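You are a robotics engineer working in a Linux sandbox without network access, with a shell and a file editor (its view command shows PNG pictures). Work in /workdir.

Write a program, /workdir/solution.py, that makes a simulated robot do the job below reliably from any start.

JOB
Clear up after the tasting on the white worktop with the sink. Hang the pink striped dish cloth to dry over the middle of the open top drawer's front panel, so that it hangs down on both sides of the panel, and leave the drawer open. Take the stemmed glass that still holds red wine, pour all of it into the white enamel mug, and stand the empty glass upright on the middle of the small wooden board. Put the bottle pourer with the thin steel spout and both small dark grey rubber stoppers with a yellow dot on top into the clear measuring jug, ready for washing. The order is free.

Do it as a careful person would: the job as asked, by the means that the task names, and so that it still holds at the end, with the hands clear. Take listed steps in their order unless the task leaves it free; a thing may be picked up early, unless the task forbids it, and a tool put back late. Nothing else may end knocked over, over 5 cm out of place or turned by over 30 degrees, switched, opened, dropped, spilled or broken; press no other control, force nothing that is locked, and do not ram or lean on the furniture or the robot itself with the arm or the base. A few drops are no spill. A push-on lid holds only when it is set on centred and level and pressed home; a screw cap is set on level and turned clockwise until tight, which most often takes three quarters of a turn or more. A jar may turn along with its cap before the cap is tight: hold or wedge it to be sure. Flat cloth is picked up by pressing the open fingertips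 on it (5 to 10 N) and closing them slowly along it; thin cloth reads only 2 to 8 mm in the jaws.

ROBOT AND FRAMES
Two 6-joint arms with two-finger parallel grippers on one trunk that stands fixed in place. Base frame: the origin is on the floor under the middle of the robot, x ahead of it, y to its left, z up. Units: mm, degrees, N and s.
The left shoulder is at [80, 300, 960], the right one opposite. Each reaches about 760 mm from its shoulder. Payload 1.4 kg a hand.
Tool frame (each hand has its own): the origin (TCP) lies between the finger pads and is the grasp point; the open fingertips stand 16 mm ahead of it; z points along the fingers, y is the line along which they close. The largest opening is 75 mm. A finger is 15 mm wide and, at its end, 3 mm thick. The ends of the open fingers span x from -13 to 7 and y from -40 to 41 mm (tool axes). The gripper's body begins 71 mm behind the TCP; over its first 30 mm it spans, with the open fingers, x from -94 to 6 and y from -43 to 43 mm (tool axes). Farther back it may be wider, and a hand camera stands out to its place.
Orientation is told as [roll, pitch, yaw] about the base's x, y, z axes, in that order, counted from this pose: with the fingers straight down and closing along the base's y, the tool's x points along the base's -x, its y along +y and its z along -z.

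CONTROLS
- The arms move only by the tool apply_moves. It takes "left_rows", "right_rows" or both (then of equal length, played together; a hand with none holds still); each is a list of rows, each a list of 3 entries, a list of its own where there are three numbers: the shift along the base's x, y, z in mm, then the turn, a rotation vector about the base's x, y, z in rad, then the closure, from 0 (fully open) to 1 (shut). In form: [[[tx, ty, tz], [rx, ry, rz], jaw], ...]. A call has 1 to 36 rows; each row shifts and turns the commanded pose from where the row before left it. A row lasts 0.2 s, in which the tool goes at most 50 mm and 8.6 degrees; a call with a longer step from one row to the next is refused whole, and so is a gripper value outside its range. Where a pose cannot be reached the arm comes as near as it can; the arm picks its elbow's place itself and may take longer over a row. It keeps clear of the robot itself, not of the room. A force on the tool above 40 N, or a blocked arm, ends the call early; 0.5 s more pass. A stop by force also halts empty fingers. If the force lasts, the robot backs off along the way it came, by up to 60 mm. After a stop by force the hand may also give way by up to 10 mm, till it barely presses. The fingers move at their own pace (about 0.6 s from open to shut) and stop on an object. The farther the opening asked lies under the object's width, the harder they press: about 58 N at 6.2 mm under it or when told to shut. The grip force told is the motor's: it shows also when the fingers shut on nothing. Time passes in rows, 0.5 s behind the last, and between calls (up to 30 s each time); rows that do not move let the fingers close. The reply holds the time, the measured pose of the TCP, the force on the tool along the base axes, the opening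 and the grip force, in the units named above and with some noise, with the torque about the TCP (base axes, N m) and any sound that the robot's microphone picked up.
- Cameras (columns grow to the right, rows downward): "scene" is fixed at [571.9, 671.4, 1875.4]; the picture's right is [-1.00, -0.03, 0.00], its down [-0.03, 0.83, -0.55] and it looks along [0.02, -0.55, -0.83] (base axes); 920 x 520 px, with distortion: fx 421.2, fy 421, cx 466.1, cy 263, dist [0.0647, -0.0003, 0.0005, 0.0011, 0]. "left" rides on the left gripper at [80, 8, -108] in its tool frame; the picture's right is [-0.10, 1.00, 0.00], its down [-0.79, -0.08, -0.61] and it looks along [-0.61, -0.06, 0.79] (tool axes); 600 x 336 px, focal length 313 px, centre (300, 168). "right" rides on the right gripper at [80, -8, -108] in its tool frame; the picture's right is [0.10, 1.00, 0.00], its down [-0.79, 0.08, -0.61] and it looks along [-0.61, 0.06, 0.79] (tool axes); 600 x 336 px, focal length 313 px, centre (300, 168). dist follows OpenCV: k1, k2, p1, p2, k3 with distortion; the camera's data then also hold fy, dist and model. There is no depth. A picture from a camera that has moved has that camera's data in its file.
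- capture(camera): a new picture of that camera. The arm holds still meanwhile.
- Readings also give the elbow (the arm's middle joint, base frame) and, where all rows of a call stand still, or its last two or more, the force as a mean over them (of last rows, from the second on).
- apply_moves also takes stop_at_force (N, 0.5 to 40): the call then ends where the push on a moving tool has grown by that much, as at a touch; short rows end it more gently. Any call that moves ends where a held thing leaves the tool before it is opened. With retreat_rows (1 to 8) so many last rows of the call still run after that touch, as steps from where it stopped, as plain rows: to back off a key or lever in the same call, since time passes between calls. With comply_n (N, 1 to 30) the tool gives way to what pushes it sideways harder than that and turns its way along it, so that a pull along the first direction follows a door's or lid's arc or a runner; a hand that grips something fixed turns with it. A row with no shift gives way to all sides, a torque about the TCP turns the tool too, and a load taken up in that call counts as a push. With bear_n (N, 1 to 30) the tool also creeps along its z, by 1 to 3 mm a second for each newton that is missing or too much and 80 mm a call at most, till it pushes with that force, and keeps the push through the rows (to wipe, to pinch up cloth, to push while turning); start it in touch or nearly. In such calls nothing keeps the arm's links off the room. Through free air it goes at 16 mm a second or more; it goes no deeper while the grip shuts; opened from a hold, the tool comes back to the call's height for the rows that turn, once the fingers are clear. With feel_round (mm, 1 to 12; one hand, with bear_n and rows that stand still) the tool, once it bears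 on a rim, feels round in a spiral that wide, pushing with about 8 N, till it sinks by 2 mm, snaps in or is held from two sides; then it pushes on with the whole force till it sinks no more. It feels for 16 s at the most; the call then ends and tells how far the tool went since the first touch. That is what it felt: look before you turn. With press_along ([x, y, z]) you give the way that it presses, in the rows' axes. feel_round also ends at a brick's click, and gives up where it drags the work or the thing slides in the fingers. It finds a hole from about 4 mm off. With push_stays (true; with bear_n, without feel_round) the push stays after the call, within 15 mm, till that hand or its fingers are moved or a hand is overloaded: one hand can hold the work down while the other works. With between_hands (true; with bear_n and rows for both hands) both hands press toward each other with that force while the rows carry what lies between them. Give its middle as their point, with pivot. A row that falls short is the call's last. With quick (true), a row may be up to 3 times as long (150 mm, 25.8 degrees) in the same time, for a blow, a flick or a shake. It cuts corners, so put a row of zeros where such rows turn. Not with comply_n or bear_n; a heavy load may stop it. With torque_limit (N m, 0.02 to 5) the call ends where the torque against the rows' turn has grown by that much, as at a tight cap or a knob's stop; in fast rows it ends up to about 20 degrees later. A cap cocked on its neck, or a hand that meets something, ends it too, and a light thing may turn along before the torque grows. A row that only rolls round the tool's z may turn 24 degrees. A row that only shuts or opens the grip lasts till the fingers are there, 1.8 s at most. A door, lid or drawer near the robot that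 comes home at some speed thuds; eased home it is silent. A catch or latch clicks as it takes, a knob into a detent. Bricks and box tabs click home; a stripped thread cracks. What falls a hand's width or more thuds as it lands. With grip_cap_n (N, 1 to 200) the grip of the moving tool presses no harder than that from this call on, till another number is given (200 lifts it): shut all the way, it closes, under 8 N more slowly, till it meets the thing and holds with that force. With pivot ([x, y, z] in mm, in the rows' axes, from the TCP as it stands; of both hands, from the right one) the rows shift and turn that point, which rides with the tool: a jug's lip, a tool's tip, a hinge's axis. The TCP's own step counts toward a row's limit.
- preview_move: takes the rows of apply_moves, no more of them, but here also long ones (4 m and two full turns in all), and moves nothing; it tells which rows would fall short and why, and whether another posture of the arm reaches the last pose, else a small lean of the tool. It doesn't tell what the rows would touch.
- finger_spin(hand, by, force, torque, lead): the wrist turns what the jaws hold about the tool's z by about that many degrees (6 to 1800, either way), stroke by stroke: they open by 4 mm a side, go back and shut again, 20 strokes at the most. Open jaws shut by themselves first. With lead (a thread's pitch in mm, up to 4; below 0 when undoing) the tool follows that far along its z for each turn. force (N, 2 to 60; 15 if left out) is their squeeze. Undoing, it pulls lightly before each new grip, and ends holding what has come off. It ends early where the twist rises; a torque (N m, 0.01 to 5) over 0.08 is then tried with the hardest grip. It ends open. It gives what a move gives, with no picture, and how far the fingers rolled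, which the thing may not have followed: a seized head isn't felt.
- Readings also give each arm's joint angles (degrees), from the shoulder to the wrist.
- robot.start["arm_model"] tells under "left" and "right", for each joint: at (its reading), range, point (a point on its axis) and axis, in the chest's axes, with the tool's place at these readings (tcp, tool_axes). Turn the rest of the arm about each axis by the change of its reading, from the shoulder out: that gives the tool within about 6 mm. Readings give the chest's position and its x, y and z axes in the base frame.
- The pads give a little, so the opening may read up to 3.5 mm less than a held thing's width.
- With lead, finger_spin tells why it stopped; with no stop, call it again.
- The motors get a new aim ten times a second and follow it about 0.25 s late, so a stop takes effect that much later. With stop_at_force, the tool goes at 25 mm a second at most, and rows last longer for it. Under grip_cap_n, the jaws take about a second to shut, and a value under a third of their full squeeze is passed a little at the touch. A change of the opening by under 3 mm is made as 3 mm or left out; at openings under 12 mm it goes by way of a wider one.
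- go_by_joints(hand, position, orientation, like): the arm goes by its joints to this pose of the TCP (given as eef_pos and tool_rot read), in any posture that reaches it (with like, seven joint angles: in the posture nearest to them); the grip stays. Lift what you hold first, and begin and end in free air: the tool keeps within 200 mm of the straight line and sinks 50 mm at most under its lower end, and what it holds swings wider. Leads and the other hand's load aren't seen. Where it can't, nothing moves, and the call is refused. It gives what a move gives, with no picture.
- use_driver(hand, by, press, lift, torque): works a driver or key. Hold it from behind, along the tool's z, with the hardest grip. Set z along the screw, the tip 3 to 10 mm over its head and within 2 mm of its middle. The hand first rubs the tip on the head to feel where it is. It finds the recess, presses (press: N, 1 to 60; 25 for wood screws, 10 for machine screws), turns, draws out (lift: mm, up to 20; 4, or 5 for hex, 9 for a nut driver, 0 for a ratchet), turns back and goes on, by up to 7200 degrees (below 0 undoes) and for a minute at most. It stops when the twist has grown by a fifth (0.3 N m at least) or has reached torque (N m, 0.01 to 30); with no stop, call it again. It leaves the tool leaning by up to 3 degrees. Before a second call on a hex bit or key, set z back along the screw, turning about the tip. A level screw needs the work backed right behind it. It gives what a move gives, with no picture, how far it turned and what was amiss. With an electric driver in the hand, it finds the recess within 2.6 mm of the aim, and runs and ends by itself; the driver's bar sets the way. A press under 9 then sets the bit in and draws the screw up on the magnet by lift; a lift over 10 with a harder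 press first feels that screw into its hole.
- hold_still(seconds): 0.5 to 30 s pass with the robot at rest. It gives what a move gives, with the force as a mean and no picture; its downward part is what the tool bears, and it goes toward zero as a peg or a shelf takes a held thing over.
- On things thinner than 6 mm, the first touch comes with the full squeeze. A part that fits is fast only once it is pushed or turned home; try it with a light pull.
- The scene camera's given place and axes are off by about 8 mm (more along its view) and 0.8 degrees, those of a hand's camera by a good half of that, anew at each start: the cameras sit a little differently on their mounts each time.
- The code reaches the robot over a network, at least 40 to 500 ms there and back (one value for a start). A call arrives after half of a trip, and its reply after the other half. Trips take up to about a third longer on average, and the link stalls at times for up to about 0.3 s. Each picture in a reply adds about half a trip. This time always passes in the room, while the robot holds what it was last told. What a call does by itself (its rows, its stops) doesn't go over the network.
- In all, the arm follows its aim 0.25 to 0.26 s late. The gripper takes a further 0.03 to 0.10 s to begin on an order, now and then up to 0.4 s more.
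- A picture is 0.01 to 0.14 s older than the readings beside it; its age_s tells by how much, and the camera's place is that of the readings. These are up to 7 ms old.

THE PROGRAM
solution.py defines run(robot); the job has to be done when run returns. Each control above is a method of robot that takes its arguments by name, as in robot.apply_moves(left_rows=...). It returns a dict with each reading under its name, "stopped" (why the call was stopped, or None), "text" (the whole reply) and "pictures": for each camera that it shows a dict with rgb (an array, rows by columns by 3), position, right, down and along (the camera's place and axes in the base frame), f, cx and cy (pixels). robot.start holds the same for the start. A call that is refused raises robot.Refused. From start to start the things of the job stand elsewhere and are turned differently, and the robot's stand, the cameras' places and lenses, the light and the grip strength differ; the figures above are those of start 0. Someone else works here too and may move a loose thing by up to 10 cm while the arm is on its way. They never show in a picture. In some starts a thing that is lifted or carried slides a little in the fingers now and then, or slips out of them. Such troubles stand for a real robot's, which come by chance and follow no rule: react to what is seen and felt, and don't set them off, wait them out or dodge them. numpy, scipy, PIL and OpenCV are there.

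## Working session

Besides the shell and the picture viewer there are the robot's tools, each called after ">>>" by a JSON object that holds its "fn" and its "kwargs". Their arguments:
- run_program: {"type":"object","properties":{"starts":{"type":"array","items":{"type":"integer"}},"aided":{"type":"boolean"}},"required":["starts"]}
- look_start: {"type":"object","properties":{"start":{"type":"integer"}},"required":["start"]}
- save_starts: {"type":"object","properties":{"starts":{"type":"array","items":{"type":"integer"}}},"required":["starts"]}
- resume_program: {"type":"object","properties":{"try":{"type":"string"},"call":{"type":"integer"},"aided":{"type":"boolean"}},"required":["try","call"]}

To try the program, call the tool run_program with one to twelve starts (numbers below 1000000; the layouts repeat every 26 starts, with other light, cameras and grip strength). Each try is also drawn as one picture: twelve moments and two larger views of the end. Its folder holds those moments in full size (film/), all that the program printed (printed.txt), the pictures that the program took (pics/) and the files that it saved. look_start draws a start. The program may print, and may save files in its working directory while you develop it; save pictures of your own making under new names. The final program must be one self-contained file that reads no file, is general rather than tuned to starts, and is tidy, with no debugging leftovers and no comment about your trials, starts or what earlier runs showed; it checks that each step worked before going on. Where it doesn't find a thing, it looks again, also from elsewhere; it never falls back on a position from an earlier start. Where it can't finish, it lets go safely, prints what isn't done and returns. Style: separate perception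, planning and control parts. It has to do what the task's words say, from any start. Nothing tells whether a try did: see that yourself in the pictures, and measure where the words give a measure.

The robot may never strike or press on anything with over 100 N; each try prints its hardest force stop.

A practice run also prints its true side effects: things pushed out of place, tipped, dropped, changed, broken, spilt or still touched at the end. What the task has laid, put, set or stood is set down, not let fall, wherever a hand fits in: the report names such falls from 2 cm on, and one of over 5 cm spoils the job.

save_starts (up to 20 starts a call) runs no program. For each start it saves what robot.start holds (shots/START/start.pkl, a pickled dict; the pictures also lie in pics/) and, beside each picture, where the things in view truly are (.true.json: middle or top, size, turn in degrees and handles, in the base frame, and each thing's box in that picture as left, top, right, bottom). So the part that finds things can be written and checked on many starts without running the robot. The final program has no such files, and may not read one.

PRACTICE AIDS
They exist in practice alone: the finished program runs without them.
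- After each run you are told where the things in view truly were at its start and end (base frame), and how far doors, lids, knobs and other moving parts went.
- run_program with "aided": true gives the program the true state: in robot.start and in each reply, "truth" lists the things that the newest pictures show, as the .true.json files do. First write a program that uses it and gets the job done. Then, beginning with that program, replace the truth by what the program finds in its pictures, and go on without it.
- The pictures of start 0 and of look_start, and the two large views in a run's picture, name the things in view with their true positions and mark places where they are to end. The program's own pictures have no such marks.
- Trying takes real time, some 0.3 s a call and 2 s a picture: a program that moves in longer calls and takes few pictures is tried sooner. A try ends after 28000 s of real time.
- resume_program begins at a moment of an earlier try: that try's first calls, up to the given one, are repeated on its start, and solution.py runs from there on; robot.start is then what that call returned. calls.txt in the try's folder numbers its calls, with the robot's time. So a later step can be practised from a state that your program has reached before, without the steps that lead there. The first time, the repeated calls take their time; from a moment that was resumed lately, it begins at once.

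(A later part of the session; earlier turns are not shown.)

```bash
cd /workdir; cat src/d_plan.py src/e_ctrl.py
```

```text
# ======================================================================================
# Planning
# ======================================================================================

REACH_MARGIN = 6.0
EASY_ELBOW = 32.0
TRANSIT_CLEARANCE = 30.0
AMPLE_CLEARANCE = 15.0
LEAST_CLEARANCE = 3.0


def eased_path(waypoints, speed, swing):
    """Poses, one a row, along the waypoints, with a gentle start and stop."""
    legs = []
    for start, end in zip(waypoints, waypoints[1:]):
        shift, swing_vector = start.step_to(end)
        legs.append(max(np.linalg.norm(shift) / speed, np.linalg.norm(swing_vector) / swing, 1e-6))
    marks = np.r_[0.0, np.cumsum(legs)]
    rows = int(np.ceil(marks[-1])) + 2
    pace = np.minimum(np.minimum(np.arange(1, rows + 1), np.arange(rows, 0, -1)), 3)
    poses = []
    for along in marks[-1] * np.cumsum(pace) / pace.sum():
        leg = min(np.searchsorted(marks, along, side="right"), len(legs)) - 1
        poses.append(waypoints[leg].toward(waypoints[leg + 1], (along - marks[leg]) / legs[leg]))
    return poses


def joint_path(arm, poses, near=None, margin=0.0):
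    """Joint angles for each pose, or None if one is out of reach."""
    path = []
    for pose in poses:
        near = arm.joints_for(pose, near, margin)
        if near is None:
            return None
        path.append(near)
    return path


def within_reach(arm, position, yaw, pitch, highest=100.0):
    """The pose at this place with the fingers raised no more than the reach demands, or None."""
    for raised in np.arange(pitch, highest + 1.0, 4.0):
        pose = Pose(position, tool_rotation(yaw, raised))
        joints = arm.joints_for(pose, margin=REACH_MARGIN)
        if joints is not None and (joints[arm.ELBOW] >= EASY_ELBOW or raised + 4.0 > highest):
            return pose
    return None


def hull_points(corners, spacing):
    """Points spread over the surface of a convex body."""
    points = []
    for triangle in corners[ConvexHull(corners).simplices]:
        steps = int(np.linalg.norm(triangle - np.roll(triangle, 1, 0), axis=1).max() / spacing) + 1
        shares = np.array([(i, j, steps - i - j) for i in range(steps + 1) for j in range(steps + 1 - i)])
        points.append(shares @ triangle / steps)
    points = np.vstack(points)
    return points[np.unique(np.round(points / spacing), axis=0, return_index=True)[1]]


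def hand_points(opening, held=None):
    """Surface points of the gripper, its camera, the wrist and a held thing, in the tool frame."""
    wrist = np.array([[-44, 0, z] + 34 * heading(yaw) for z in (-86, -250) for yaw in range(0, 360, 45)])
    camera = box_corners((76, 104), (-20, 20), (-134, -106))
    stalk = box_corners((-10, 76), (-12, 12), (-134, -112))
    parts = [hull_points(part, 5.0) for part in gripper_parts(opening)]
    parts += [hull_points(part, 10.0) for part in (wrist, camera, stalk)]
    return np.vstack(parts + ([held.pose.to_world(held.shape.surface())] if held else []))


class Room:
    """What the hands have to keep clear of: the furniture and the things on the worktop."""

    FURNITURE_ALLOWANCE = 7.0

    def __init__(self, front_x, panel, things):
        self.front_x, self.panel, self.things = front_x, panel, list(things)

    def without(self, *things):
        return Room(self.front_x, self.panel, [t for t in self.things if t not in things])

    def gaps(self, poses, points):
        """For each pose, the least gap between the room and the tool's points."""
        world = np.array([pose.to_world(points) for pose in poses])
        x, y, z = np.moveaxis(world, -1, 0)
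        gaps = np.maximum(self.front_x - x, z - WORKTOP_Z)
        if self.panel is not None:
            beside = np.abs(y - self.panel[1]) - PANEL_WIDTH / 2
            gaps = np.minimum(gaps, np.max([self.panel[0] - 50.0 - x, beside, z - PANEL_TOP_Z], axis=0))
        gaps += self.FURNITURE_ALLOWANCE
        for thing in self.things:
            near = np.linalg.norm(world - thing.middle, axis=-1) < thing.shape.extent + thing.shape.MARGIN
            allowance = self.FURNITURE_ALLOWANCE if thing.shape is BOARD else 0.0
            gaps[near] = np.minimum(gaps[near], thing.shape.distance(thing.pose.to_local(world[near])) + allowance)
        return np.minimum(gaps.min(1), TRANSIT_CLEARANCE)

    def clearance(self, poses, points):
        return float(min(self.gaps(poses, points).min(), AMPLE_CLEARANCE))


def best_plan(arm, options, what):
    """Of (merit, clearance, poses), the poses that are best in merit, clearance and ease of reach."""
    best, best_score = None, -np.inf
    for merit, clearance, poses in sorted(options, key=lambda option: -option[0] - option[1]):
        if merit + clearance <= best_score:
            break
        path = joint_path(arm, poses, margin=REACH_MARGIN) if clearance >= LEAST_CLEARANCE else None
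        if path:
            strain = max(0.0, EASY_ELBOW - min(joints[arm.ELBOW] for joints in path)) / 3.0
            if merit + clearance - strain > best_score:
                best, best_score = poses, merit + clearance - strain
    if best is None:
        raise StepFailed(f"no free way within reach {what}")
    return best


def plan_transit(arm, room, start, goal, points, level=False):
    """Waypoints from start to goal, over or round the things; with level the tilt is kept."""
    def via(pose, z, back):
        yaw = arm.bearing_of(pose.position)
        moved = Pose(on_level(pose.position - back * heading(yaw), z), pose.rotation)
        if level or arm.joints_for(moved, margin=REACH_MARGIN) is not None:
            return moved
        return within_reach(arm, moved.position, yaw, np.degrees(np.arccos(-pose.rotation[2, 2])))

    def detours():
        yield [goal]
        heights = start.position[2], goal.position[2]
        for lift, back in sorted(product((0, 40, 80, 130, 190), (0, 50, 100, 160)), key=sum):
            yield [via(start, max(heights) + lift, back), via(goal, max(heights) + lift, back), goal]
            if back:
                yield [via(start, heights[0], back), via(start, max(heights) + lift, back),
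                       via(goal, max(heights) + lift, back), via(goal, heights[1], back), goal]

    end_gaps = room.gaps([start, goal], points) - 1.5
    best, least_lack = None, np.inf
    for waypoints in detours():
        if None in waypoints:
            continue
        poses = eased_path([start] + waypoints, 12.0, 5.0)
        away = np.array([[np.linalg.norm(pose.position - end.position) for end in (start, goal)] for pose in poses])
        gaps = room.gaps(poses, points)
        lack = (np.minimum((end_gaps + 0.2 * away).min(1), TRANSIT_CLEARANCE) - gaps).max()
        if (lack < least_lack and gaps.min() >= min(LEAST_CLEARANCE, *end_gaps)
                and joint_path(arm, eased_path([start] + waypoints, 30.0, 8.0))):
            best, least_lack = waypoints, lack
            if lack <= 0.0:
                break
    if best is None:
        raise StepFailed(f"no free way for the {arm.side} hand to {np.round(goal.position)}")
    return best


def plan_pick(arm, room, part, opening):
    """Poses before, at and after the grip on a small part.

    One that lies is taken across its length; a pourer that is hard to get at, by its spout.
    """
    points, options = hand_points(opening), []
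    length = part.pose.rotation[:, 0] * isinstance(part.shape, Fallen)
    ways = [(0.0, pitch) for pitch in range(22, 59, 6)]
    ways += [(22.0, pitch) for pitch in range(52, 71, 6) if part.shape is POURER]
    for swing, (rise, pitch), lean in product(range(-60, 61, 15), ways, (0, -12, 12)):
        yaw = arm.bearing_of(part.grip) + swing
        grip = Pose(part.grip + rise * UP, turn(lean * heading(yaw)) @ tool_rotation(yaw, pitch))
        poses = [grip.shifted(-45.0 * grip.rotation[:, 2]), grip, grip.shifted(25.0 * UP - 15.0 * heading(yaw))]
        askew = grip.rotation[:, 1] @ length
        merit = -abs(swing) / 15.0 - abs(pitch - 40) / 10.0 - abs(lean) / 4.0 - rise / 4.0 - 16.0 * askew ** 2
        options.append((merit, room.without(part).clearance(poses, points), poses))
    return best_plan(arm, options, f"to the {part.shape.name}")


def plan_look_at_jug(arm, jug):
    """A pose just short of the jug from which the hand's camera shows nearly all of it."""
    yaw = arm.bearing_of(jug.top)
    pose = within_reach(arm, jug.top - 115.0 * heading(yaw) + 25.0 * UP, yaw, 24.0)
    if pose is None:
        raise StepFailed("the jug is out of reach")
    return pose


def plan_release_in_jug(arm, room, jug, held, width, opening):
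    """Poses over the jug and as deep in its mouth as the hand safely fits."""
    points, options = np.vstack([hand_points(width, held), hand_points(opening)]), []
    yaw = arm.bearing_of(jug.top)
    for pitch, ahead in product((44, 48, 52, 58, 66, 74), (0, 6, 12)):
        mouth = Pose(jug.top + ahead * heading(yaw), tool_rotation(yaw, pitch))
        over = within_reach(arm, mouth.position + (np.linalg.norm(held.foot) + 30.0) * UP, yaw, pitch)
        depths = np.arange(-18.0, 37.0, 6.0)
        gaps = np.minimum.accumulate(room.gaps([mouth.shifted(-depth * UP) for depth in depths], points))
        options += [(depth / 4.0, min(gap, AMPLE_CLEARANCE), [over, mouth.shifted(-depth * UP)])
                    for depth, gap in zip(depths, gaps[1:]) if over is not None and gap > 8.0]
    return best_plan(arm, options, "into the jug")


def plan_glass_grip(arm, room, glass, board):
    """Poses before, at and after the grip on the bowl, such that the glass can go on the board."""
    points, options = hand_points(FULL_OPENING), []
    for swing, pitch in product((0, -12, 12, -24, 24), (80, 83, 86, 89)):
        yaw = arm.bearing_of(glass.foot) + swing
        grip = Pose(glass.grip + 2.0 * heading(yaw), tool_rotation(yaw, pitch))
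        poses = [grip.shifted(-75.0 * heading(yaw)), grip, grip.shifted(40.0 * UP)]
        on_board = Pose(board.top + GLASS.grip, tool_rotation(arm.bearing_of(board.top), pitch))
        reaches_board = arm.joints_for(on_board.shifted(20.0 * UP), margin=REACH_MARGIN) is not None
        merit = -abs(swing) / 12.0 - abs(pitch - 83) / 3.0 + 6.0 * reaches_board
        options.append((merit, room.without(glass).clearance(poses, points), poses))
    return best_plan(arm, options, "to the glass")


def plan_pour(arm, room, held, width, mug):
    """Poses that roll the glass over, its lip above the mug's middle and as low as is safe."""
    points, plans = hand_points(width, held), []
    upright = np.degrees(np.arctan2(-held.pose.rotation[0, 2], -held.pose.rotation[2, 2]))

    def pouring(yaw, pitch, roll, nearer, height):
        rotation = tool_rotation(yaw, upright + min(1.0, abs(roll) / 50.0) * (pitch - upright), roll)
        glass = held.carried_by(Pose(np.zeros(3), rotation))
        axis = glass.pose.rotation[:, 2]
        lip = glass.top + GLASS.profile[-1, 1] * unit(axis * axis[2] - UP)
        target = mug.top + height * UP - 8.0 * unit(axis * [1, 1, 0]) - nearer * heading(yaw)
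        return Pose(target - lip, rotation)

    for side, (pitch, nearer) in product((-1, 1), ((92, 6), (97, 8), (100, 14), (104, 20))):
        yaw = arm.bearing_of(mug.top) + 4.0 * side
        poses, excess = [], 0.0
        for roll, lowest in ((30, 110), (45, 80), (60, 55), (70, 45), (80, 38), (90, 32),
                             (100, 28), (106, 26), (111, 26), (115, 26), (119, 26), (123, 26)):
            choices = (pouring(yaw, pitch, side * roll, nearer, lowest + extra) for extra in range(0, 61, 4))
            pose = next((pose for pose in choices if room.clearance([pose], points) >= AMPLE_CLEARANCE), None)
            joints = None if pose is None else arm.joints_for(pose, margin=0.5)
            if joints is None or joints[arm.ELBOW] < arm.limits[arm.ELBOW, 0] + REACH_MARGIN:
                break
            poses.append(pose)
            excess = max(excess, pose.position[2] - pouring(yaw, pitch, side * roll, nearer, lowest).position[2])
        if len(poses) >= 8:
            plans.append((2.0 * min(len(poses), 11) - nearer / 4.0 - excess / 8.0 - side, poses))
    if not plans:
        raise StepFailed("the mug is out of reach for pouring")
    return max(plans, key=lambda plan: plan[0])[1]


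def plan_set_down(arm, room, held, width, opening, place):
    """Poses over a place, with the held thing standing on it, and drawn back from it."""
    shut, opened, options = hand_points(width), hand_points(opening), []
    upright = held.pose.inverse()
    for swing, nearer in product((0, -10, 10, -20, 20), (0, 4, 8, 12, 18)):
        yaw = arm.bearing_of(place) + swing
        facing = turn((yaw - bearing(upright.rotation[:, 2])) * UP)
        down = Pose(place - nearer * heading(yaw), facing) @ upright
        poses = [down.shifted(25.0 * UP - 3.0 * heading(yaw)), down, down.shifted(4.0 * UP - 75.0 * heading(yaw))]
        clearance = min(room.clearance(poses[:2], shut), room.clearance(poses[1:], opened))
        options.append((-abs(swing) / 10.0 - nearer, clearance, poses))
    return best_plan(arm, options, f"to set the {held.shape.name} down")


def plan_hang(arm, cloth, front_x, panel):
    """The pose that pinches the cloth's front edge, and those that draw it half way over the panel."""
    edge, yaw, length = cloth.front_edge()
    inset = max(22.0, (front_x + 24.0 - edge[0]) / heading(yaw)[0])
    place = edge + inset * heading(yaw)
    pinch = within_reach(arm, place + 17.0 * UP, np.clip(yaw, -25.0, 25.0), 32.0, 56.0)
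    if pinch is None:
        raise StepFailed("the cloth is out of reach")
    trailing = max(length - inset, CLOTH_LENGTH - length + inset)
    pull = np.clip(trailing - 145.0, 70.0, 128.0)
    rim = panel - [PANEL_THICKNESS / 2, 0, 0]
    way = [(on_level([front_x - 10.0, (place[1] + panel[1]) / 2], WORKTOP_Z + 45.0), 36.0),
           (rim + [-30.0, 0.0, 75.0], 36.0)]
    way += [(rim + pull * np.array([-np.cos(angle), 0.0, np.sin(angle)]) + [-8.0, 0.0, 12.0], pitch)
            for angle, pitch in zip(np.radians([20.0, -10.0, -44.0]), (36.0, 40.0, 45.0))]
    return pinch, [within_reach(arm, place, 0.0, pitch) for place, pitch in way]


# ======================================================================================
# Control
# ======================================================================================

class Hand:
    """Moves one arm in the room's frame and takes pictures with its camera.

    The joints are soft, so each is led beyond its goal: by its friction in the way it turns,
    by what the load bends it, and by a trim that takes up the rest.
    """

    MAX_ROWS = 36
    MAX_LEAD = 42.0
    SAG_LOAD = 0.3
    FRICTION = np.array([0.2, 0.7, 0.4, 0.35, 0.25, 0.3])
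    GIVE = np.array([0.7, 0.7, 0.7, 4.0, 5.0, 5.0])

    def __init__(self, robot, side):
        self.robot, self.side = robot, side
        self.arm = ArmModel(robot.start, side)
        self.opening, self.load = FULL_OPENING, 0.0
        self.held, self.held_width, self.has_slipped = None, 0.0, False
        self._take_in(robot.start)
        self._start_afresh()

    @property
    def pose(self):
        """Where the tool truly is."""
        return self.arm.tool_at(self.joints)

    @property
    def goal(self):
        """Where the tool was last sent."""
        return self.arm.tool_at(self.goal_joints)

    @property
    def miss(self):
        """The shift from the tool's goal to where it is."""
        return self.pose.position - self.goal.position

    def _start_afresh(self):
        """Go on from where the tool stands, as the robot does after a stop."""
        self.goal_joints, self.trim = self.joints.copy(), np.zeros(6)
        self.way = np.clip(self._bend() / self.FRICTION, -1.0, 1.0)
        self.aim = self._aim()

    def correct_drift(self):
        """After a stop the robot's command is known only roughly; a miss in free air shows the rest."""
        if np.linalg.norm(self.miss) > 7.0:
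            self.aim = self.aim.shifted(0.6 * self.miss)

    def _take_in(self, reply):
        self.reading = read_pose(reply, self.side)
        near = np.array(reply[self.side + "_joint angles"])[ArmModel.JOINTS]
        self.joints = self.arm.joints_of(self.reading, near)
        self.width = reply[self.side + "_width"]
        self.force = np.array(reply.get(self.side + "_mean force", reply[self.side + "_force"]))

    def _bend(self):
        return self.GIVE * self.arm.torques(self.goal_joints, self.load + self.SAG_LOAD)

    def _aim(self):
        """The pose to ask for, as the robot reads it, so that the joints come to their goal."""
        joints = self.goal_joints + self.FRICTION * self.way - self._bend() + self.trim
        return self.arm.reading_at(np.clip(joints, *self.arm.limits.T))

    def _play(self, aims, **options):
        """Send the arm through poses as it reads them; returns why it stopped early, if it did."""
        rows = []
        for aim in aims:
            shift, swing = self.aim.step_to(aim)
            parts = int(np.ceil(max(np.linalg.norm(shift) / 48.0, np.linalg.norm(swing) / 8.4, 1e-9)))
            row = [(shift / parts).tolist(), np.radians(swing / parts).tolist(),
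                   1.0 - self.opening / FULL_OPENING]
            rows += [row] * parts
            self.aim = aim
        for first in range(0, len(rows), self.MAX_ROWS):
            reply = self.robot.apply_moves(**{self.side + "_rows": rows[first:first + self.MAX_ROWS]},
                                           **options)
            self._take_in(reply)
            stopped = reply["stopped"] or next((key for key in reply if "out of reach" in key), None)
            if self.held is not None:
                self.has_slipped |= self.width < self.held_width - 4.0 or "left the tool" in str(stopped)
            if stopped:
                self._start_afresh()
                return stopped
        return None

    def follow(self, waypoints, speed=30.0, swing=6.0, load=None, **options):
        """Go through the waypoints, easing in and out; speed and swing are per row."""
        path = joint_path(self.arm, eased_path([self.goal] + list(waypoints), speed, swing),
                          self.goal_joints)
        if path is None:
            raise StepFailed(f"the {self.side} arm cannot reach {np.round(waypoints[-1].position)}")
        aims = []
        for joints in path:
            motion = joints - self.goal_joints
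            self.trim *= np.exp(-np.abs(motion[:-1]).max() / 60.0)
            if load is not None:
                self.load += np.clip(load - self.load, -0.6, 0.6)
            self.way, self.goal_joints = np.clip(self.way + motion / 0.2, -1.0, 1.0), joints
            aims.append(self._aim())
        return self._play(aims + aims[-1:], **options)

    def settle(self, tolerance, tries=6):
        """Lead the joints, gently, by what they still lag until the tool is at its goal."""
        for _ in range(tries):
            shift, swing = self.pose.step_to(self.goal)
            if np.linalg.norm(shift) < tolerance and np.linalg.norm(swing) < tolerance / 2:
                break
            lag, way_before, trim_before = self.goal_joints - self.joints, self.way, self.trim
            way = np.clip(way_before + 2.0 * lag / self.FRICTION, -1.0, 1.0)
            beyond_friction = lag - self.FRICTION * (way - way_before) / 2.0
            for share in (1.0, 0.5, 0.25, 0.0):
                self.way = way_before + share * (way - way_before)
                self.trim = np.clip(trim_before + share * 0.8 * beyond_friction, -4.0, 4.0)
                aim = self._aim()
                if np.linalg.norm(aim.position - self.reading.position) < self.MAX_LEAD:
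                    break
            stopped = self._play([self.aim.toward(aim, share) for share in (0.25, 0.55, 0.8, 1.0, 1.0)])
            if stopped or self.has_slipped:
                return stopped
        return "it does not come to its place" if np.linalg.norm(self.miss) > 18.0 else None

    def move(self, *waypoints, tolerance=None, **options):
        """Follow waypoints through free air, and settle at the last if a tolerance is given."""
        stopped = self.follow(waypoints, **options)
        if tolerance and not stopped and not self.has_slipped:
            stopped = self.settle(tolerance)
        if self.has_slipped:
            raise StepFailed(f"the {self.held.shape.name} slipped in the fingers")
        if stopped:
            raise StepFailed(f"the {self.side} hand was stopped: {stopped}")

    def travel(self, goal, room, level=False, **options):
        """Go to a pose by a way that keeps the hand and what it holds clear of the room."""
        points = hand_points(max(self.width, self.opening), self.held)
        self.move(*plan_transit(self.arm, room, self.goal, goal, points, level), **options)

    def press(self, force):
        """Bear down with about this force (N) where the tool stands."""
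        loads = np.linspace(self.load, -force, 2 + int(abs(self.load + force) / 0.8))
        aims = []
        for self.load in loads[1:]:
            aims.append(self._aim())
        self._play(aims + aims[-1:] * 2)

    def set_opening(self, opening, rows=1, **options):
        """Open or shut the fingers in so many steps; returns the width they come to."""
        still = [[0.0, 0.0, 0.0], [0.0, 0.0, 0.0]]
        steps = np.linspace(self.opening, opening, rows + 1)[1:]
        commands = [still + [float(1.0 - step / FULL_OPENING)] for step in list(steps) + [opening] * 2]
        self.opening = opening
        self._take_in(self.robot.apply_moves(**{self.side + "_rows": commands}, **options))
        return self.width

    def hold(self, thing):
        """Take note of a thing, given in the tool's frame, that the fingers hold as they are now."""
        self.held, self.held_width, self.has_slipped = thing, self.width, False

    def let_go(self, opening, rows=1):
        self.hold(None)
        self.load = 0.0
        if opening != self.opening:
            self.set_opening(opening, rows)

    def wait(self, seconds):
        self._take_in(self.robot.hold_still(seconds=seconds))

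    def look(self, other=None):
        """A picture of this hand's camera, with this gripper and the other hand's masked out."""
        picture = self.robot.capture(camera=self.side)["pictures"][self.side]
        self.joints = self.arm.joints_of_picture(picture, self.joints)
        view = View(picture, self.joints.copy(), self.arm.camera_at(self.joints))
        for hand in filter(None, (self, other)):
            for part in gripper_parts(hand.width):
                view.hide(hand.pose.to_world(part), 3)
        return view
```

```bash
cd /workdir; cat src/f_job.py; cat src/dev_log.py x5.py x7.py
```

```text
# ======================================================================================
# The job
# ======================================================================================

def look_poses(*places):
    return [Pose(place[:3], tool_rotation(*place[3:])) for place in places]


LEFT_LOOKS = look_poses((400, 300, 1090, 0, 28), (440, 440, 1070, 8, 36), (470, 350, 1030, 22, 34),
                        (490, 280, 990, 0, 40), (480, 200, 1060, -8, 40), (450, 80, 1050, -14, 38),
                        (470, 230, 1010, -10, 66))
LEFT_SECOND_LOOKS = look_poses((450, 130, 1080, 15, 40), (450, 370, 1090, -18, 40), (440, 520, 1060, -5, 40),
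                               (430, 420, 1080, 28, 38))
RIGHT_LOOKS = look_poses((360, -260, 1000, 0, 12), (350, -200, 1090, 8, 26), (490, -220, 1040, 8, 34),
                         (420, -80, 1080, 30, 34), (500, -150, 1060, 42, 42))
RIGHT_SECOND_LOOKS = look_poses((440, -330, 1070, 0, 34), (370, -150, 1010, -8, 14), (450, -120, 1070, -5, 36))
SHORT_LOOKS = LEFT_LOOKS[1:5]
WATCHING_LOOKS = look_poses((490, -160, 1060, 42, 42), (420, -90, 1080, 30, 34), (540, -240, 1050, 50, 44))
RESTING_POSES = {"left": LEFT_LOOKS[0], "right": Pose((380, -300, 1080), tool_rotation(0, 26))}
SMALL_PARTS = (STOPPER, STOPPER, POURER)
ALL_THINGS = Counter(shape.name for shape in (JUG, MUG, BOARD, GLASS) + SMALL_PARTS)
RELEASE_OPENING = 41.0
WINE_WEIGHT = 0.7
ATTEMPTS = 4

Grip = namedtuple("Grip", "opening narrowest widest force weight")
GRIPS = {"glass": Grip(FULL_OPENING, 54.0, 68.0, 30.0, 1.3),
         "stopper": Grip(52.0, 15.0, 38.0, 25.0, 0.2),
         "pourer": Grip(52.0, 4.0, 38.0, 25.0, 0.2)}


class Job:
    """Runs the steps, keeps track of where the things are, and checks what each step did."""

    def __init__(self, robot):
        self.robot = robot
        self.left, self.right = Hand(robot, "left"), Hand(robot, "right")
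        self.room = None
        self.taken_from, self.in_jug = None, Counter()
        self.was_tilted, self.poured = False, False

    # ---- looking round ----

    def look_from(self, hand, poses):
        views = []
        for pose in poses:
            if views or self.room is None:
                hand.move(pose, speed=40.0, swing=8.0)
            else:
                hand.travel(pose, self.room)
            hand.correct_drift()
            views.append(hand.look())
        return views

    def get_bearings(self):
        """Calibrate both arms on the room and the things, and find the furniture."""
        for hand in (self.left, self.right):
            hand.move(Pose(hand.pose.position + [-12.0, 0.0, 115.0], tool_rotation(0, 12)))
        left_views = self.look_from(self.left, LEFT_LOOKS)
        self.left.move(LEFT_LOOKS[0])
        right_views = self.look_from(self.right, RIGHT_LOOKS)
        landmarks = None
        for hand, views, slack in ((self.left, left_views, 10.0), (self.right, right_views, 1.5)):
            fingertips = calibrate_arm(hand.arm, views)
            if landmarks is None:
                landmarks = find_things(views, find_worktop_edge(views), (GLASS, MUG, BOARD) + SMALL_PARTS)
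            fit_arm(hand.arm, views, fingertips, 0.4, sight_things(views, landmarks), slack)
            landmarks = [refine(thing, views) for thing in landmarks] if hand is self.left else landmarks
        front_x = find_worktop_edge(left_views)
        self.room = Room(front_x, None, landmarks + find_things(left_views, front_x, (JUG,)))
        panel = find_panel(right_views, front_x)
        if not panel.is_seen:
            panel = find_panel(right_views + self.look_from(self.right, RIGHT_SECOND_LOOKS), front_x)
        self.room.panel = panel.foot if panel.is_seen else None

    def survey(self, poses):
        """Find the things on the worktop anew, looking from further places if one is missing."""
        room, views = self.room, []
        shapes = [JUG, MUG, BOARD] + [GLASS] * (not self.poured) + list(SMALL_PARTS)
        kept = [thing for thing in room.things if thing.shape is EMPTY_GLASS]
        for looks in (poses, LEFT_SECOND_LOOKS):
            views += self.look_from(self.left, looks)
            room.things = kept + find_things(views, room.front_x, shapes)
            for name in filter(FALLEN.get, self.take_stock().elements()):
                part = find_fallen(name, views, room.front_x, room.things)
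                room.things += [part] * bool(part.is_seen)
            if not self.take_stock():
                break
        return views

    def take_stock(self):
        """The things that are missing; a part that is seen outside no longer counts as in the jug."""
        unseen = ALL_THINGS - Counter(thing.shape.name for thing in self.room.things + [self.left.held] if thing)
        self.in_jug &= unseen
        return unseen - self.in_jug

    def thing(self, name):
        found = [thing for thing in self.room.things if thing.shape.name == name]
        if not found:
            raise StepFailed(f"the {name} was not found")
        return found[0]

    def update(self, old, new):
        self.room.things = [thing for thing in self.room.things + [new] if thing not in (old, None)]

    def confirm(self, thing):
        """The shift from where a thing was found to where the left hand sees it from close by."""
        seen = sight(self.left.look(), thing, 12.0)
        shift = seen.foot - thing.foot
        if not seen.is_seen or np.linalg.norm(shift) > 11.0:
            raise StepFailed(f"the {thing.shape.name} is no longer where it was found")
        return shift

    def stayed(self, thing):
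        """Whether the right hand's camera shows a thing in its place; if not, it is found anew."""
        views = [self.right.look(self.left)]
        if is_in_place(thing, views[0]):
            return True
        for pose in WATCHING_LOOKS[::-1]:
            self.right.move(pose)
            views.append(self.right.look(self.left))
        found = find_things(views, self.room.front_x, [thing.shape])
        if not found:
            raise StepFailed(f"the {thing.shape.name} is no longer in sight")
        if ground_distance(found[0].foot, thing.foot) < 10.0:
            return True
        self.update(thing, found[0])
        return False

    # ---- the cloth ----

    def cloth_hangs(self):
        drop, aside = hanging_cloth(self.look_from(self.right, RIGHT_LOOKS[:1])[0], self.room.panel)
        return 90.0 < drop < 215.0 and abs(aside) < 50.0

    def hang_cloth(self):
        hand, room = self.right, self.room
        if room.panel is None:
            raise StepFailed("the drawer was not found")
        views = self.look_from(hand, RIGHT_LOOKS[3:0:-1])
        cloth = Cloth(views, room.front_x)
        if cloth.share < 0.6:
            cloth = Cloth(views + self.look_from(hand, RIGHT_SECOND_LOOKS), room.front_x)
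        if cloth.share < 0.05:
            raise StepFailed("the cloth was not found on the worktop")
        pinch, way = plan_hang(hand.arm, cloth, room.front_x, room.panel)
        hand.opening = 45.0
        hand.travel(pinch.shifted([-15.0, 0.0, 45.0]), room)
        if not cloth.is_still_there(hand.look()):
            raise StepFailed("the cloth is no longer where it was found")
        hand.move(pinch.shifted(18.0 * UP), speed=10.0, tolerance=3.5)
        hand.move(pinch.shifted(-3.0 * UP), speed=5.0)
        hand.press(6.5)
        width = hand.set_opening(0.0, rows=12)
        hand.press(0.0)
        hand.move(pinch.shifted([-8.0, 0.0, 22.0]), speed=8.0, load=0.4)
        if min(width, hand.width) < 0.8:
            raise StepFailed("the fingers shut on nothing")
        hand.move(*way, speed=10.0)
        hand.let_go(60.0, rows=3)
        hand.move(hand.goal.shifted([-18.0, 0.0, 35.0]), RIGHT_LOOKS[0], speed=15.0)
        hand.opening = FULL_OPENING
        if not self.cloth_hangs():
            raise StepFailed("the cloth does not hang over the middle of the panel")

    # ---- gripping ----

    def take(self, thing, before, at, lifted):
        """Pick a thing up with the left hand, by the poses before, at and after the grip."""
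        hand, grip = self.left, GRIPS[thing.shape.name]
        hand.opening = grip.opening
        hand.travel(before, self.room, tolerance=3.5)
        shift = self.confirm(thing)
        if thing.shape.height > 100.0:
            hand.move(before.toward(at, 0.45).shifted(shift), speed=10.0, tolerance=3.0)
            shift = self.confirm(thing)
        hand.move(at.shifted(shift), speed=8.0, tolerance=3.5)
        if not grip.narrowest < hand.set_opening(0.0, grip_cap_n=grip.force) < grip.widest:
            hand.set_opening(grip.opening)
            hand.move(before.shifted(shift), speed=8.0)
            raise StepFailed(f"the fingers did not close on the {thing.shape.name}")
        hand.hold(Thing(thing.shape, thing.pose.shifted(shift)).seen_from(hand.pose))
        self.taken_from = thing.foot + shift
        self.update(thing, None)
        hand.move(lifted.shifted(shift), speed=8.0, load=grip.weight + WINE_WEIGHT * (thing.shape is GLASS))

    def plan_put_down(self, place):
        hand = self.left
        return plan_set_down(hand.arm, self.room, hand.held, hand.width, GRIPS[hand.held.shape.name].opening, place)

    def put_down(self, down, back):
        """Lower what the left hand holds until it stands, let go and draw back."""
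        hand = self.left
        hand.move(down.shifted(-2.0 * UP), speed=4.0)
        hand.press(0.6)
        if hand.miss[2] > 8.0:
            hand.move(hand.goal.shifted((hand.miss[2] - 4.0) * UP), speed=4.0)
        thing = hand.held.carried_by(down)
        self.update(None, thing)
        hand.let_go(GRIPS[thing.shape.name].opening, rows=4)
        hand.move(back.shifted(max(0.0, hand.pose.position[2] - back.position[2]) * UP), speed=10.0)
        return thing

    def put_back(self):
        """Stand what the left hand holds where it was taken from."""
        hand = self.left
        over, down, back = self.plan_put_down(self.taken_from)
        if ground_distance(hand.goal.position, over.position) > 25.0:
            hand.travel(over, self.room, level=True, speed=12.0, swing=4.0)
        self.put_down(down, back)

    def deal_with_slip(self):
        """Put down a thing that has slid far in the fingers, so that it can be taken anew."""
        hand = self.left
        hand.wait(1.0)
        if hand.width < 3.0:
            lost = hand.held.carried_by(hand.pose)
            self.update(None, standing(lost.shape, lost.foot))
            hand.let_go(GRIPS[lost.shape.name].opening)
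        else:
            hand.hold(slid_down(hand.held, hand.width))
            self.put_back()

    # ---- the glass ----

    def examine_glass(self):
        """See how the glass sits in the fingers, and whether it holds wine."""
        hand = self.left
        view = hand.look()
        seen = sight_in_hand(view, Thing(EMPTY_GLASS, hand.held.pose), hand.pose)
        wine = colour_in([view], "black", seen.carried_by(hand.pose), (70.0, 74.0, 78.0), 10.0)
        self.poured = self.was_tilted and wine < 0.08
        hand.held = Thing(EMPTY_GLASS if self.poured else GLASS, seen.pose)

    def pour(self):
        hand, empty_weight = self.left, GRIPS["glass"].weight
        for _ in range(ATTEMPTS):
            mug, held = self.thing("mug"), hand.held
            poses = plan_pour(hand.arm, self.room, held, hand.width, mug)
            hand.travel(poses[0], self.room, level=True, speed=12.0, swing=4.0, tolerance=4.0)
            self.examine_glass()
            if self.stayed(mug) and np.linalg.norm(hand.held.top - held.top) < 6.0:
                break
        else:
            raise StepFailed("the glass does not come to rest over the mug")
        way_back = poses[:1]
        try:
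            for pose in poses[1:3]:
                hand.move(pose, speed=8.0, swing=3.0, tolerance=5.0)
                way_back.insert(0, pose)
            for pose in poses[3:]:
                hand.move(pose, speed=8.0, swing=2.0, load=max(empty_weight, hand.load - 0.12), tolerance=7.0)
                hand.wait(0.8)
                way_back.insert(0, pose)
            hand.wait(3.0)
            self.was_tilted = True
        finally:
            hand.move(*way_back, speed=12.0, swing=4.0)

    def set_glass_on_board(self):
        hand = self.left
        for _ in range(ATTEMPTS):
            board, held = self.thing("board"), hand.held
            over, down, back = self.plan_put_down(board.top)
            hand.travel(over, self.room, level=True, speed=15.0, swing=4.0, tolerance=3.0)
            self.examine_glass()
            if not self.poured:
                raise StepFailed("there is still wine in the glass")
            if self.stayed(board) and np.linalg.norm(hand.held.foot - held.foot) < 5.0:
                break
        else:
            raise StepFailed("the glass does not come to rest over the board")
        glass = self.put_down(down, back)
        seen = search_round(standing(EMPTY_GLASS, glass.foot, board.top[2]),
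                            [hand.look(self.right), self.right.look(hand)], 45.0, 1.5)
        if not seen.is_seen:
            raise StepFailed("the glass is not seen standing on the board")
        self.update(glass, seen)
        if ground_distance(seen.foot, board.foot) > ground_distance(glass.foot, board.foot) + 15.0:
            raise StepFailed("the glass does not stand on the middle of the board")

    def empty_glass(self):
        hand = self.left
        self.right.travel(WATCHING_LOOKS[0], self.room)
        if hand.held is None:
            glass = self.thing("glass")
            self.take(glass, *plan_glass_grip(hand.arm, self.room, glass, self.thing("board")))
            self.examine_glass()
        if not self.poured:
            self.pour()
        self.set_glass_on_board()

    # ---- the small parts ----

    def take_a_part(self):
        """Pick up the first of the small parts, from the right, to which there is a free way."""
        trouble = StepFailed("a small part was not found")
        for part in sorted(self.room.things, key=lambda thing: thing.foot[1]):
            if part.shape.name in FALLEN:
                try:
                    poses = plan_pick(self.left.arm, self.room, part, GRIPS[part.shape.name].opening)
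                except StepFailed as blocked:
                    trouble = blocked
                else:
                    return self.take(part, *poses)
        raise trouble

    def drop_in_jug(self):
        hand, jug = self.left, self.thing("jug")
        hand.travel(plan_look_at_jug(hand.arm, jug), self.room, speed=20.0)
        if not is_in_place(jug, hand.look()):
            raise StepFailed("the jug is no longer where it was found")
        over, inside = plan_release_in_jug(hand.arm, self.room, jug, hand.held, hand.width, RELEASE_OPENING)
        hand.travel(over, self.room, speed=20.0, tolerance=4.0)
        hand.move(over.toward(inside, 0.6), speed=8.0, tolerance=4.0)
        hand.move(inside, speed=5.0)
        self.in_jug[hand.held.shape.name] += 1
        hand.let_go(RELEASE_OPENING, rows=2)
        hand.wait(0.5)
        hand.move(over, speed=8.0, tolerance=6.0)

    def collect_parts(self):
        hand = self.left
        for _ in range(2 * len(SMALL_PARTS)):
            if hand.held is None:
                hand.opening = FULL_OPENING
                views = self.survey(SHORT_LOOKS)
                jug = self.thing("jug")
                if self.in_jug and colour_in(views, "dark", jug, (12.0, 20.0, 28.0, 45.0), 44.0) < 0.07:
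                    self.in_jug.clear()
                    raise StepFailed("the jug is empty")
                if sum(self.in_jug.values()) == len(SMALL_PARTS):
                    return
                self.take_a_part()
            self.drop_in_jug()
        raise StepFailed("the parts do not stay in the jug")

    # ---- the whole ----

    def recover(self, hand):
        """After a step went wrong: see to what the hand holds, and find where the things are now."""
        if hand.has_slipped:
            self.deal_with_slip()
        if hand.held is None:
            hand.let_go(max(hand.opening, RELEASE_OPENING))
        if hand is self.left and (hand.held is None or hand.held.shape.name != GLASS.name):
            self.survey(LEFT_LOOKS[:6])

    def attempt(self, step, hand):
        """Do a step, beginning it again where it goes wrong; returns whether it is done."""
        for count in range(ATTEMPTS):
            try:
                if count:
                    self.recover(hand)
                step()
                return True
            except (StepFailed, self.robot.Refused) as trouble:
                print(f"Trouble: {trouble}.")
        return False

    def withdraw(self, hand):
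        """Put back whatever the hand still holds, and take it clear of the worktop."""
        if hand.held is not None:
            self.put_back()
        hand.let_go(max(hand.opening, RELEASE_OPENING))
        hand.travel(RESTING_POSES[hand.side], self.room)

    def run(self):
        """Do the job; returns what is not done."""
        self.get_bearings()
        undone = []
        for step, hand, what in (
                (self.hang_cloth, self.right, "hanging the cloth over the drawer's panel"),
                (self.empty_glass, self.left, "emptying the glass and standing it on the board"),
                (self.collect_parts, self.left, "putting the pourer and the stoppers into the jug")):
            if not self.attempt(step, hand):
                undone.append(what)
                self.attempt(lambda: self.withdraw(hand), hand)
        for hand in (self.left, self.right):
            self.attempt(lambda: self.withdraw(hand), hand)
        return undone


def run(robot):
    undone = Job(robot).run()
    print("Not done: " + "; ".join(undone) + "." if undone else "The job is done.")


import pickle, time as _time, traceback
np.set_printoptions(precision=1, suppress=True, linewidth=170)
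class Logged:
    def __init__(s, robot):
        s.r = robot; s.start = robot.start; s.Refused = robot.Refused; s.log = [('start', {}, robot.start)]
        s.truth = list(robot.start.get('truth') or [])
    def __getattr__(s, name):
        f = getattr(s.r, name)
        def call(**k):
            r = f(**k); s.log.append((name, k, r))
            if r.get('truth'): s.truth = r['truth']
            if r.get('stopped'): print('  [stopped]', len(s.log) - 1, r['stopped'])
            for line in r['text'].split('\n'):
                if any(w in line.lower() for w in ('sound', 'heard', 'microphone', 'short')): print('  [note]', len(s.log) - 1, line[:200])
            return r
        return call
    def save(s):
        pickle.dump(s.log, open('log.pkl', 'wb'))
def true_things(robot, name):
    return [t for t in robot.truth if t['name'] == name]
real_run = run
def run(robot):
    robot = Logged(robot)
    try: experiment(robot)
    except Exception: traceback.print_exc()
    finally: robot.save()
def dbg(h, tag=''):
    print(tag, 'err', h.pose.position - h.goal.position, 'lagq', h.joints - h.goal_joints, 'trim', h.trim, 'w', h.width, 'F', h.force)
BOARDS = [[717.0, 27.0], [649.0, 60.0], [713.0, 52.0], [705.0, 46.0], [675.0, 41.0], [653.0, 54.0], [691.0, -4.0], [704.0, 34.0], [682.0, 42.0], [641.0, 44.0], [691.0, 33.0], [663.0, -12.0], [689.0, 46.0], [654.0, 53.0], [665.0, 40.0], [669.0, 27.0], [716.0, 46.0], [694.0, 58.0], [643.0, 51.0], [696.0, 40.0], [728.0, 38.0], [663.0, -25.0], [658.0, 42.0], [636.0, 53.0], [688.0, 25.0], [697.0, 21.0]]
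def layout(robot):
    b = [t['centre'][:2] for t in robot.start['truth'] if 'lid' in t['name']][0]
    return int(np.linalg.norm(np.array(BOARDS) - b, axis=1).argmin())
def spy(owner, name, show):
    f = getattr(owner, name) if not isinstance(owner, dict) else owner[name]
    def g(*a, **k):
        r = f(*a, **k); s = show(r, *a)
        if s: print(' #%d' % (len(ROBOT.log) - 1), name, s, file=DETAIL, flush=True)
        return r
    if isinstance(owner, dict): owner[name] = g
    else: setattr(owner, name, g)
def th(t): return f'{t.shape.name}{t.foot.round()}{t.match:.2f}' + (f'(tilt {turn_vector(t.shape.frame.rotation)[1]:.0f} yaw {bearing(t.pose.rotation[:,0]):.0f})' if isinstance(t.shape, Fallen) else '')
def setup(robot):
    global ROBOT, DETAIL; ROBOT = robot; DETAIL = open('detail.txt', 'w'); G = globals()
    def bearings(r, J):
        robot.log[0][2]['cal'] = (J.left.arm.error, J.right.arm.error)
        spy(G, 'sight', lambda r, v, t, *a: f'{t.shape.name} {r.foot - t.foot} {r.match:.2f}')
        return f'{J.room.front_x} {J.room.panel} ' + ' '.join(map(th, J.room.things))
    spy(Job, 'get_bearings', bearings)
    spy(G, 'hanging_cloth', lambda r, *a: r)
    spy(G, 'is_in_place', lambda r, t, v: f'{t.shape.name} {r}')
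    spy(G, 'sight_in_hand', lambda r, v, h, t: f'{r.match:.2f} {r.middle - h.middle} {turn_vector(r.pose.rotation @ h.pose.rotation.T)[1]:.0f}')
    spy(Hand, 'set_opening', lambda r, h, *a: f'{r} err {h.pose.position - h.goal.position}')
    spy(Hand, 'move', lambda r, h, *a: np.linalg.norm(h.pose.position - h.goal.position) > 7 and f'err {h.pose.position - h.goal.position} at {h.goal.position.round()} e{h.joints[2]:.0f}')
    spy(Job, 'survey', lambda r, J, *a: ' '.join(map(th, J.room.things)))
def experiment(robot):
    setup(robot); real_run(robot)
def experiment(robot):
    setup(robot)
    rng = np.random.default_rng(int(abs(robot.start['left_eef_pos'][0] * 10) + robot.start['right_eef_pos'][2] * 10))
    plain = robot.__getattr__('apply_moves'); J = Job(robot)
    todo = dict(cloth=rng.uniform(0.15, 0.8), glass=int(rng.integers(1, 5)), part=(int(rng.integers(0, 3)), int(rng.integers(3, 6))))
    print('fakes', todo, file=DETAIL)
    def faked(**k):
        r, l = k.get('right_rows'), k.get('left_rows')
        if r and len(r) > 24 and J.right.opening == 0 and 'cloth' in todo:
            n = int(todo.pop('cloth') * 36); r = [list(x) for x in r]
            for row in r[n:n + 5]: row[2] = 0.6
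            k['right_rows'] = r; print('fake cloth at row', n, 'of', len(r))
        if l and J.left.held is not None and len(l) > 5:
            l = [list(x) for x in l]
            if J.left.held.shape.name == 'glass' and 'glass' in todo:
                n = todo.pop('glass')
                for row in l[:n]: row[2] = 0.05
                k['left_rows'] = l; print('fake glass rows', n)
            elif J.left.held.shape.name != 'glass' and 'part' in todo and sum(J.in_jug.values()) == todo['part'][0]:
                n = todo.pop('part')[1]
                for row in l[n:n + 2]: row[2] = 0.3
                k['left_rows'] = l + [[[0, 0, 0], [0, 0, 0], 1.0]] * 3; print('fake', J.left.held.shape.name, n, len(l))
        return plain(**k)
    robot.apply_moves = faked
    print(J.run())
```

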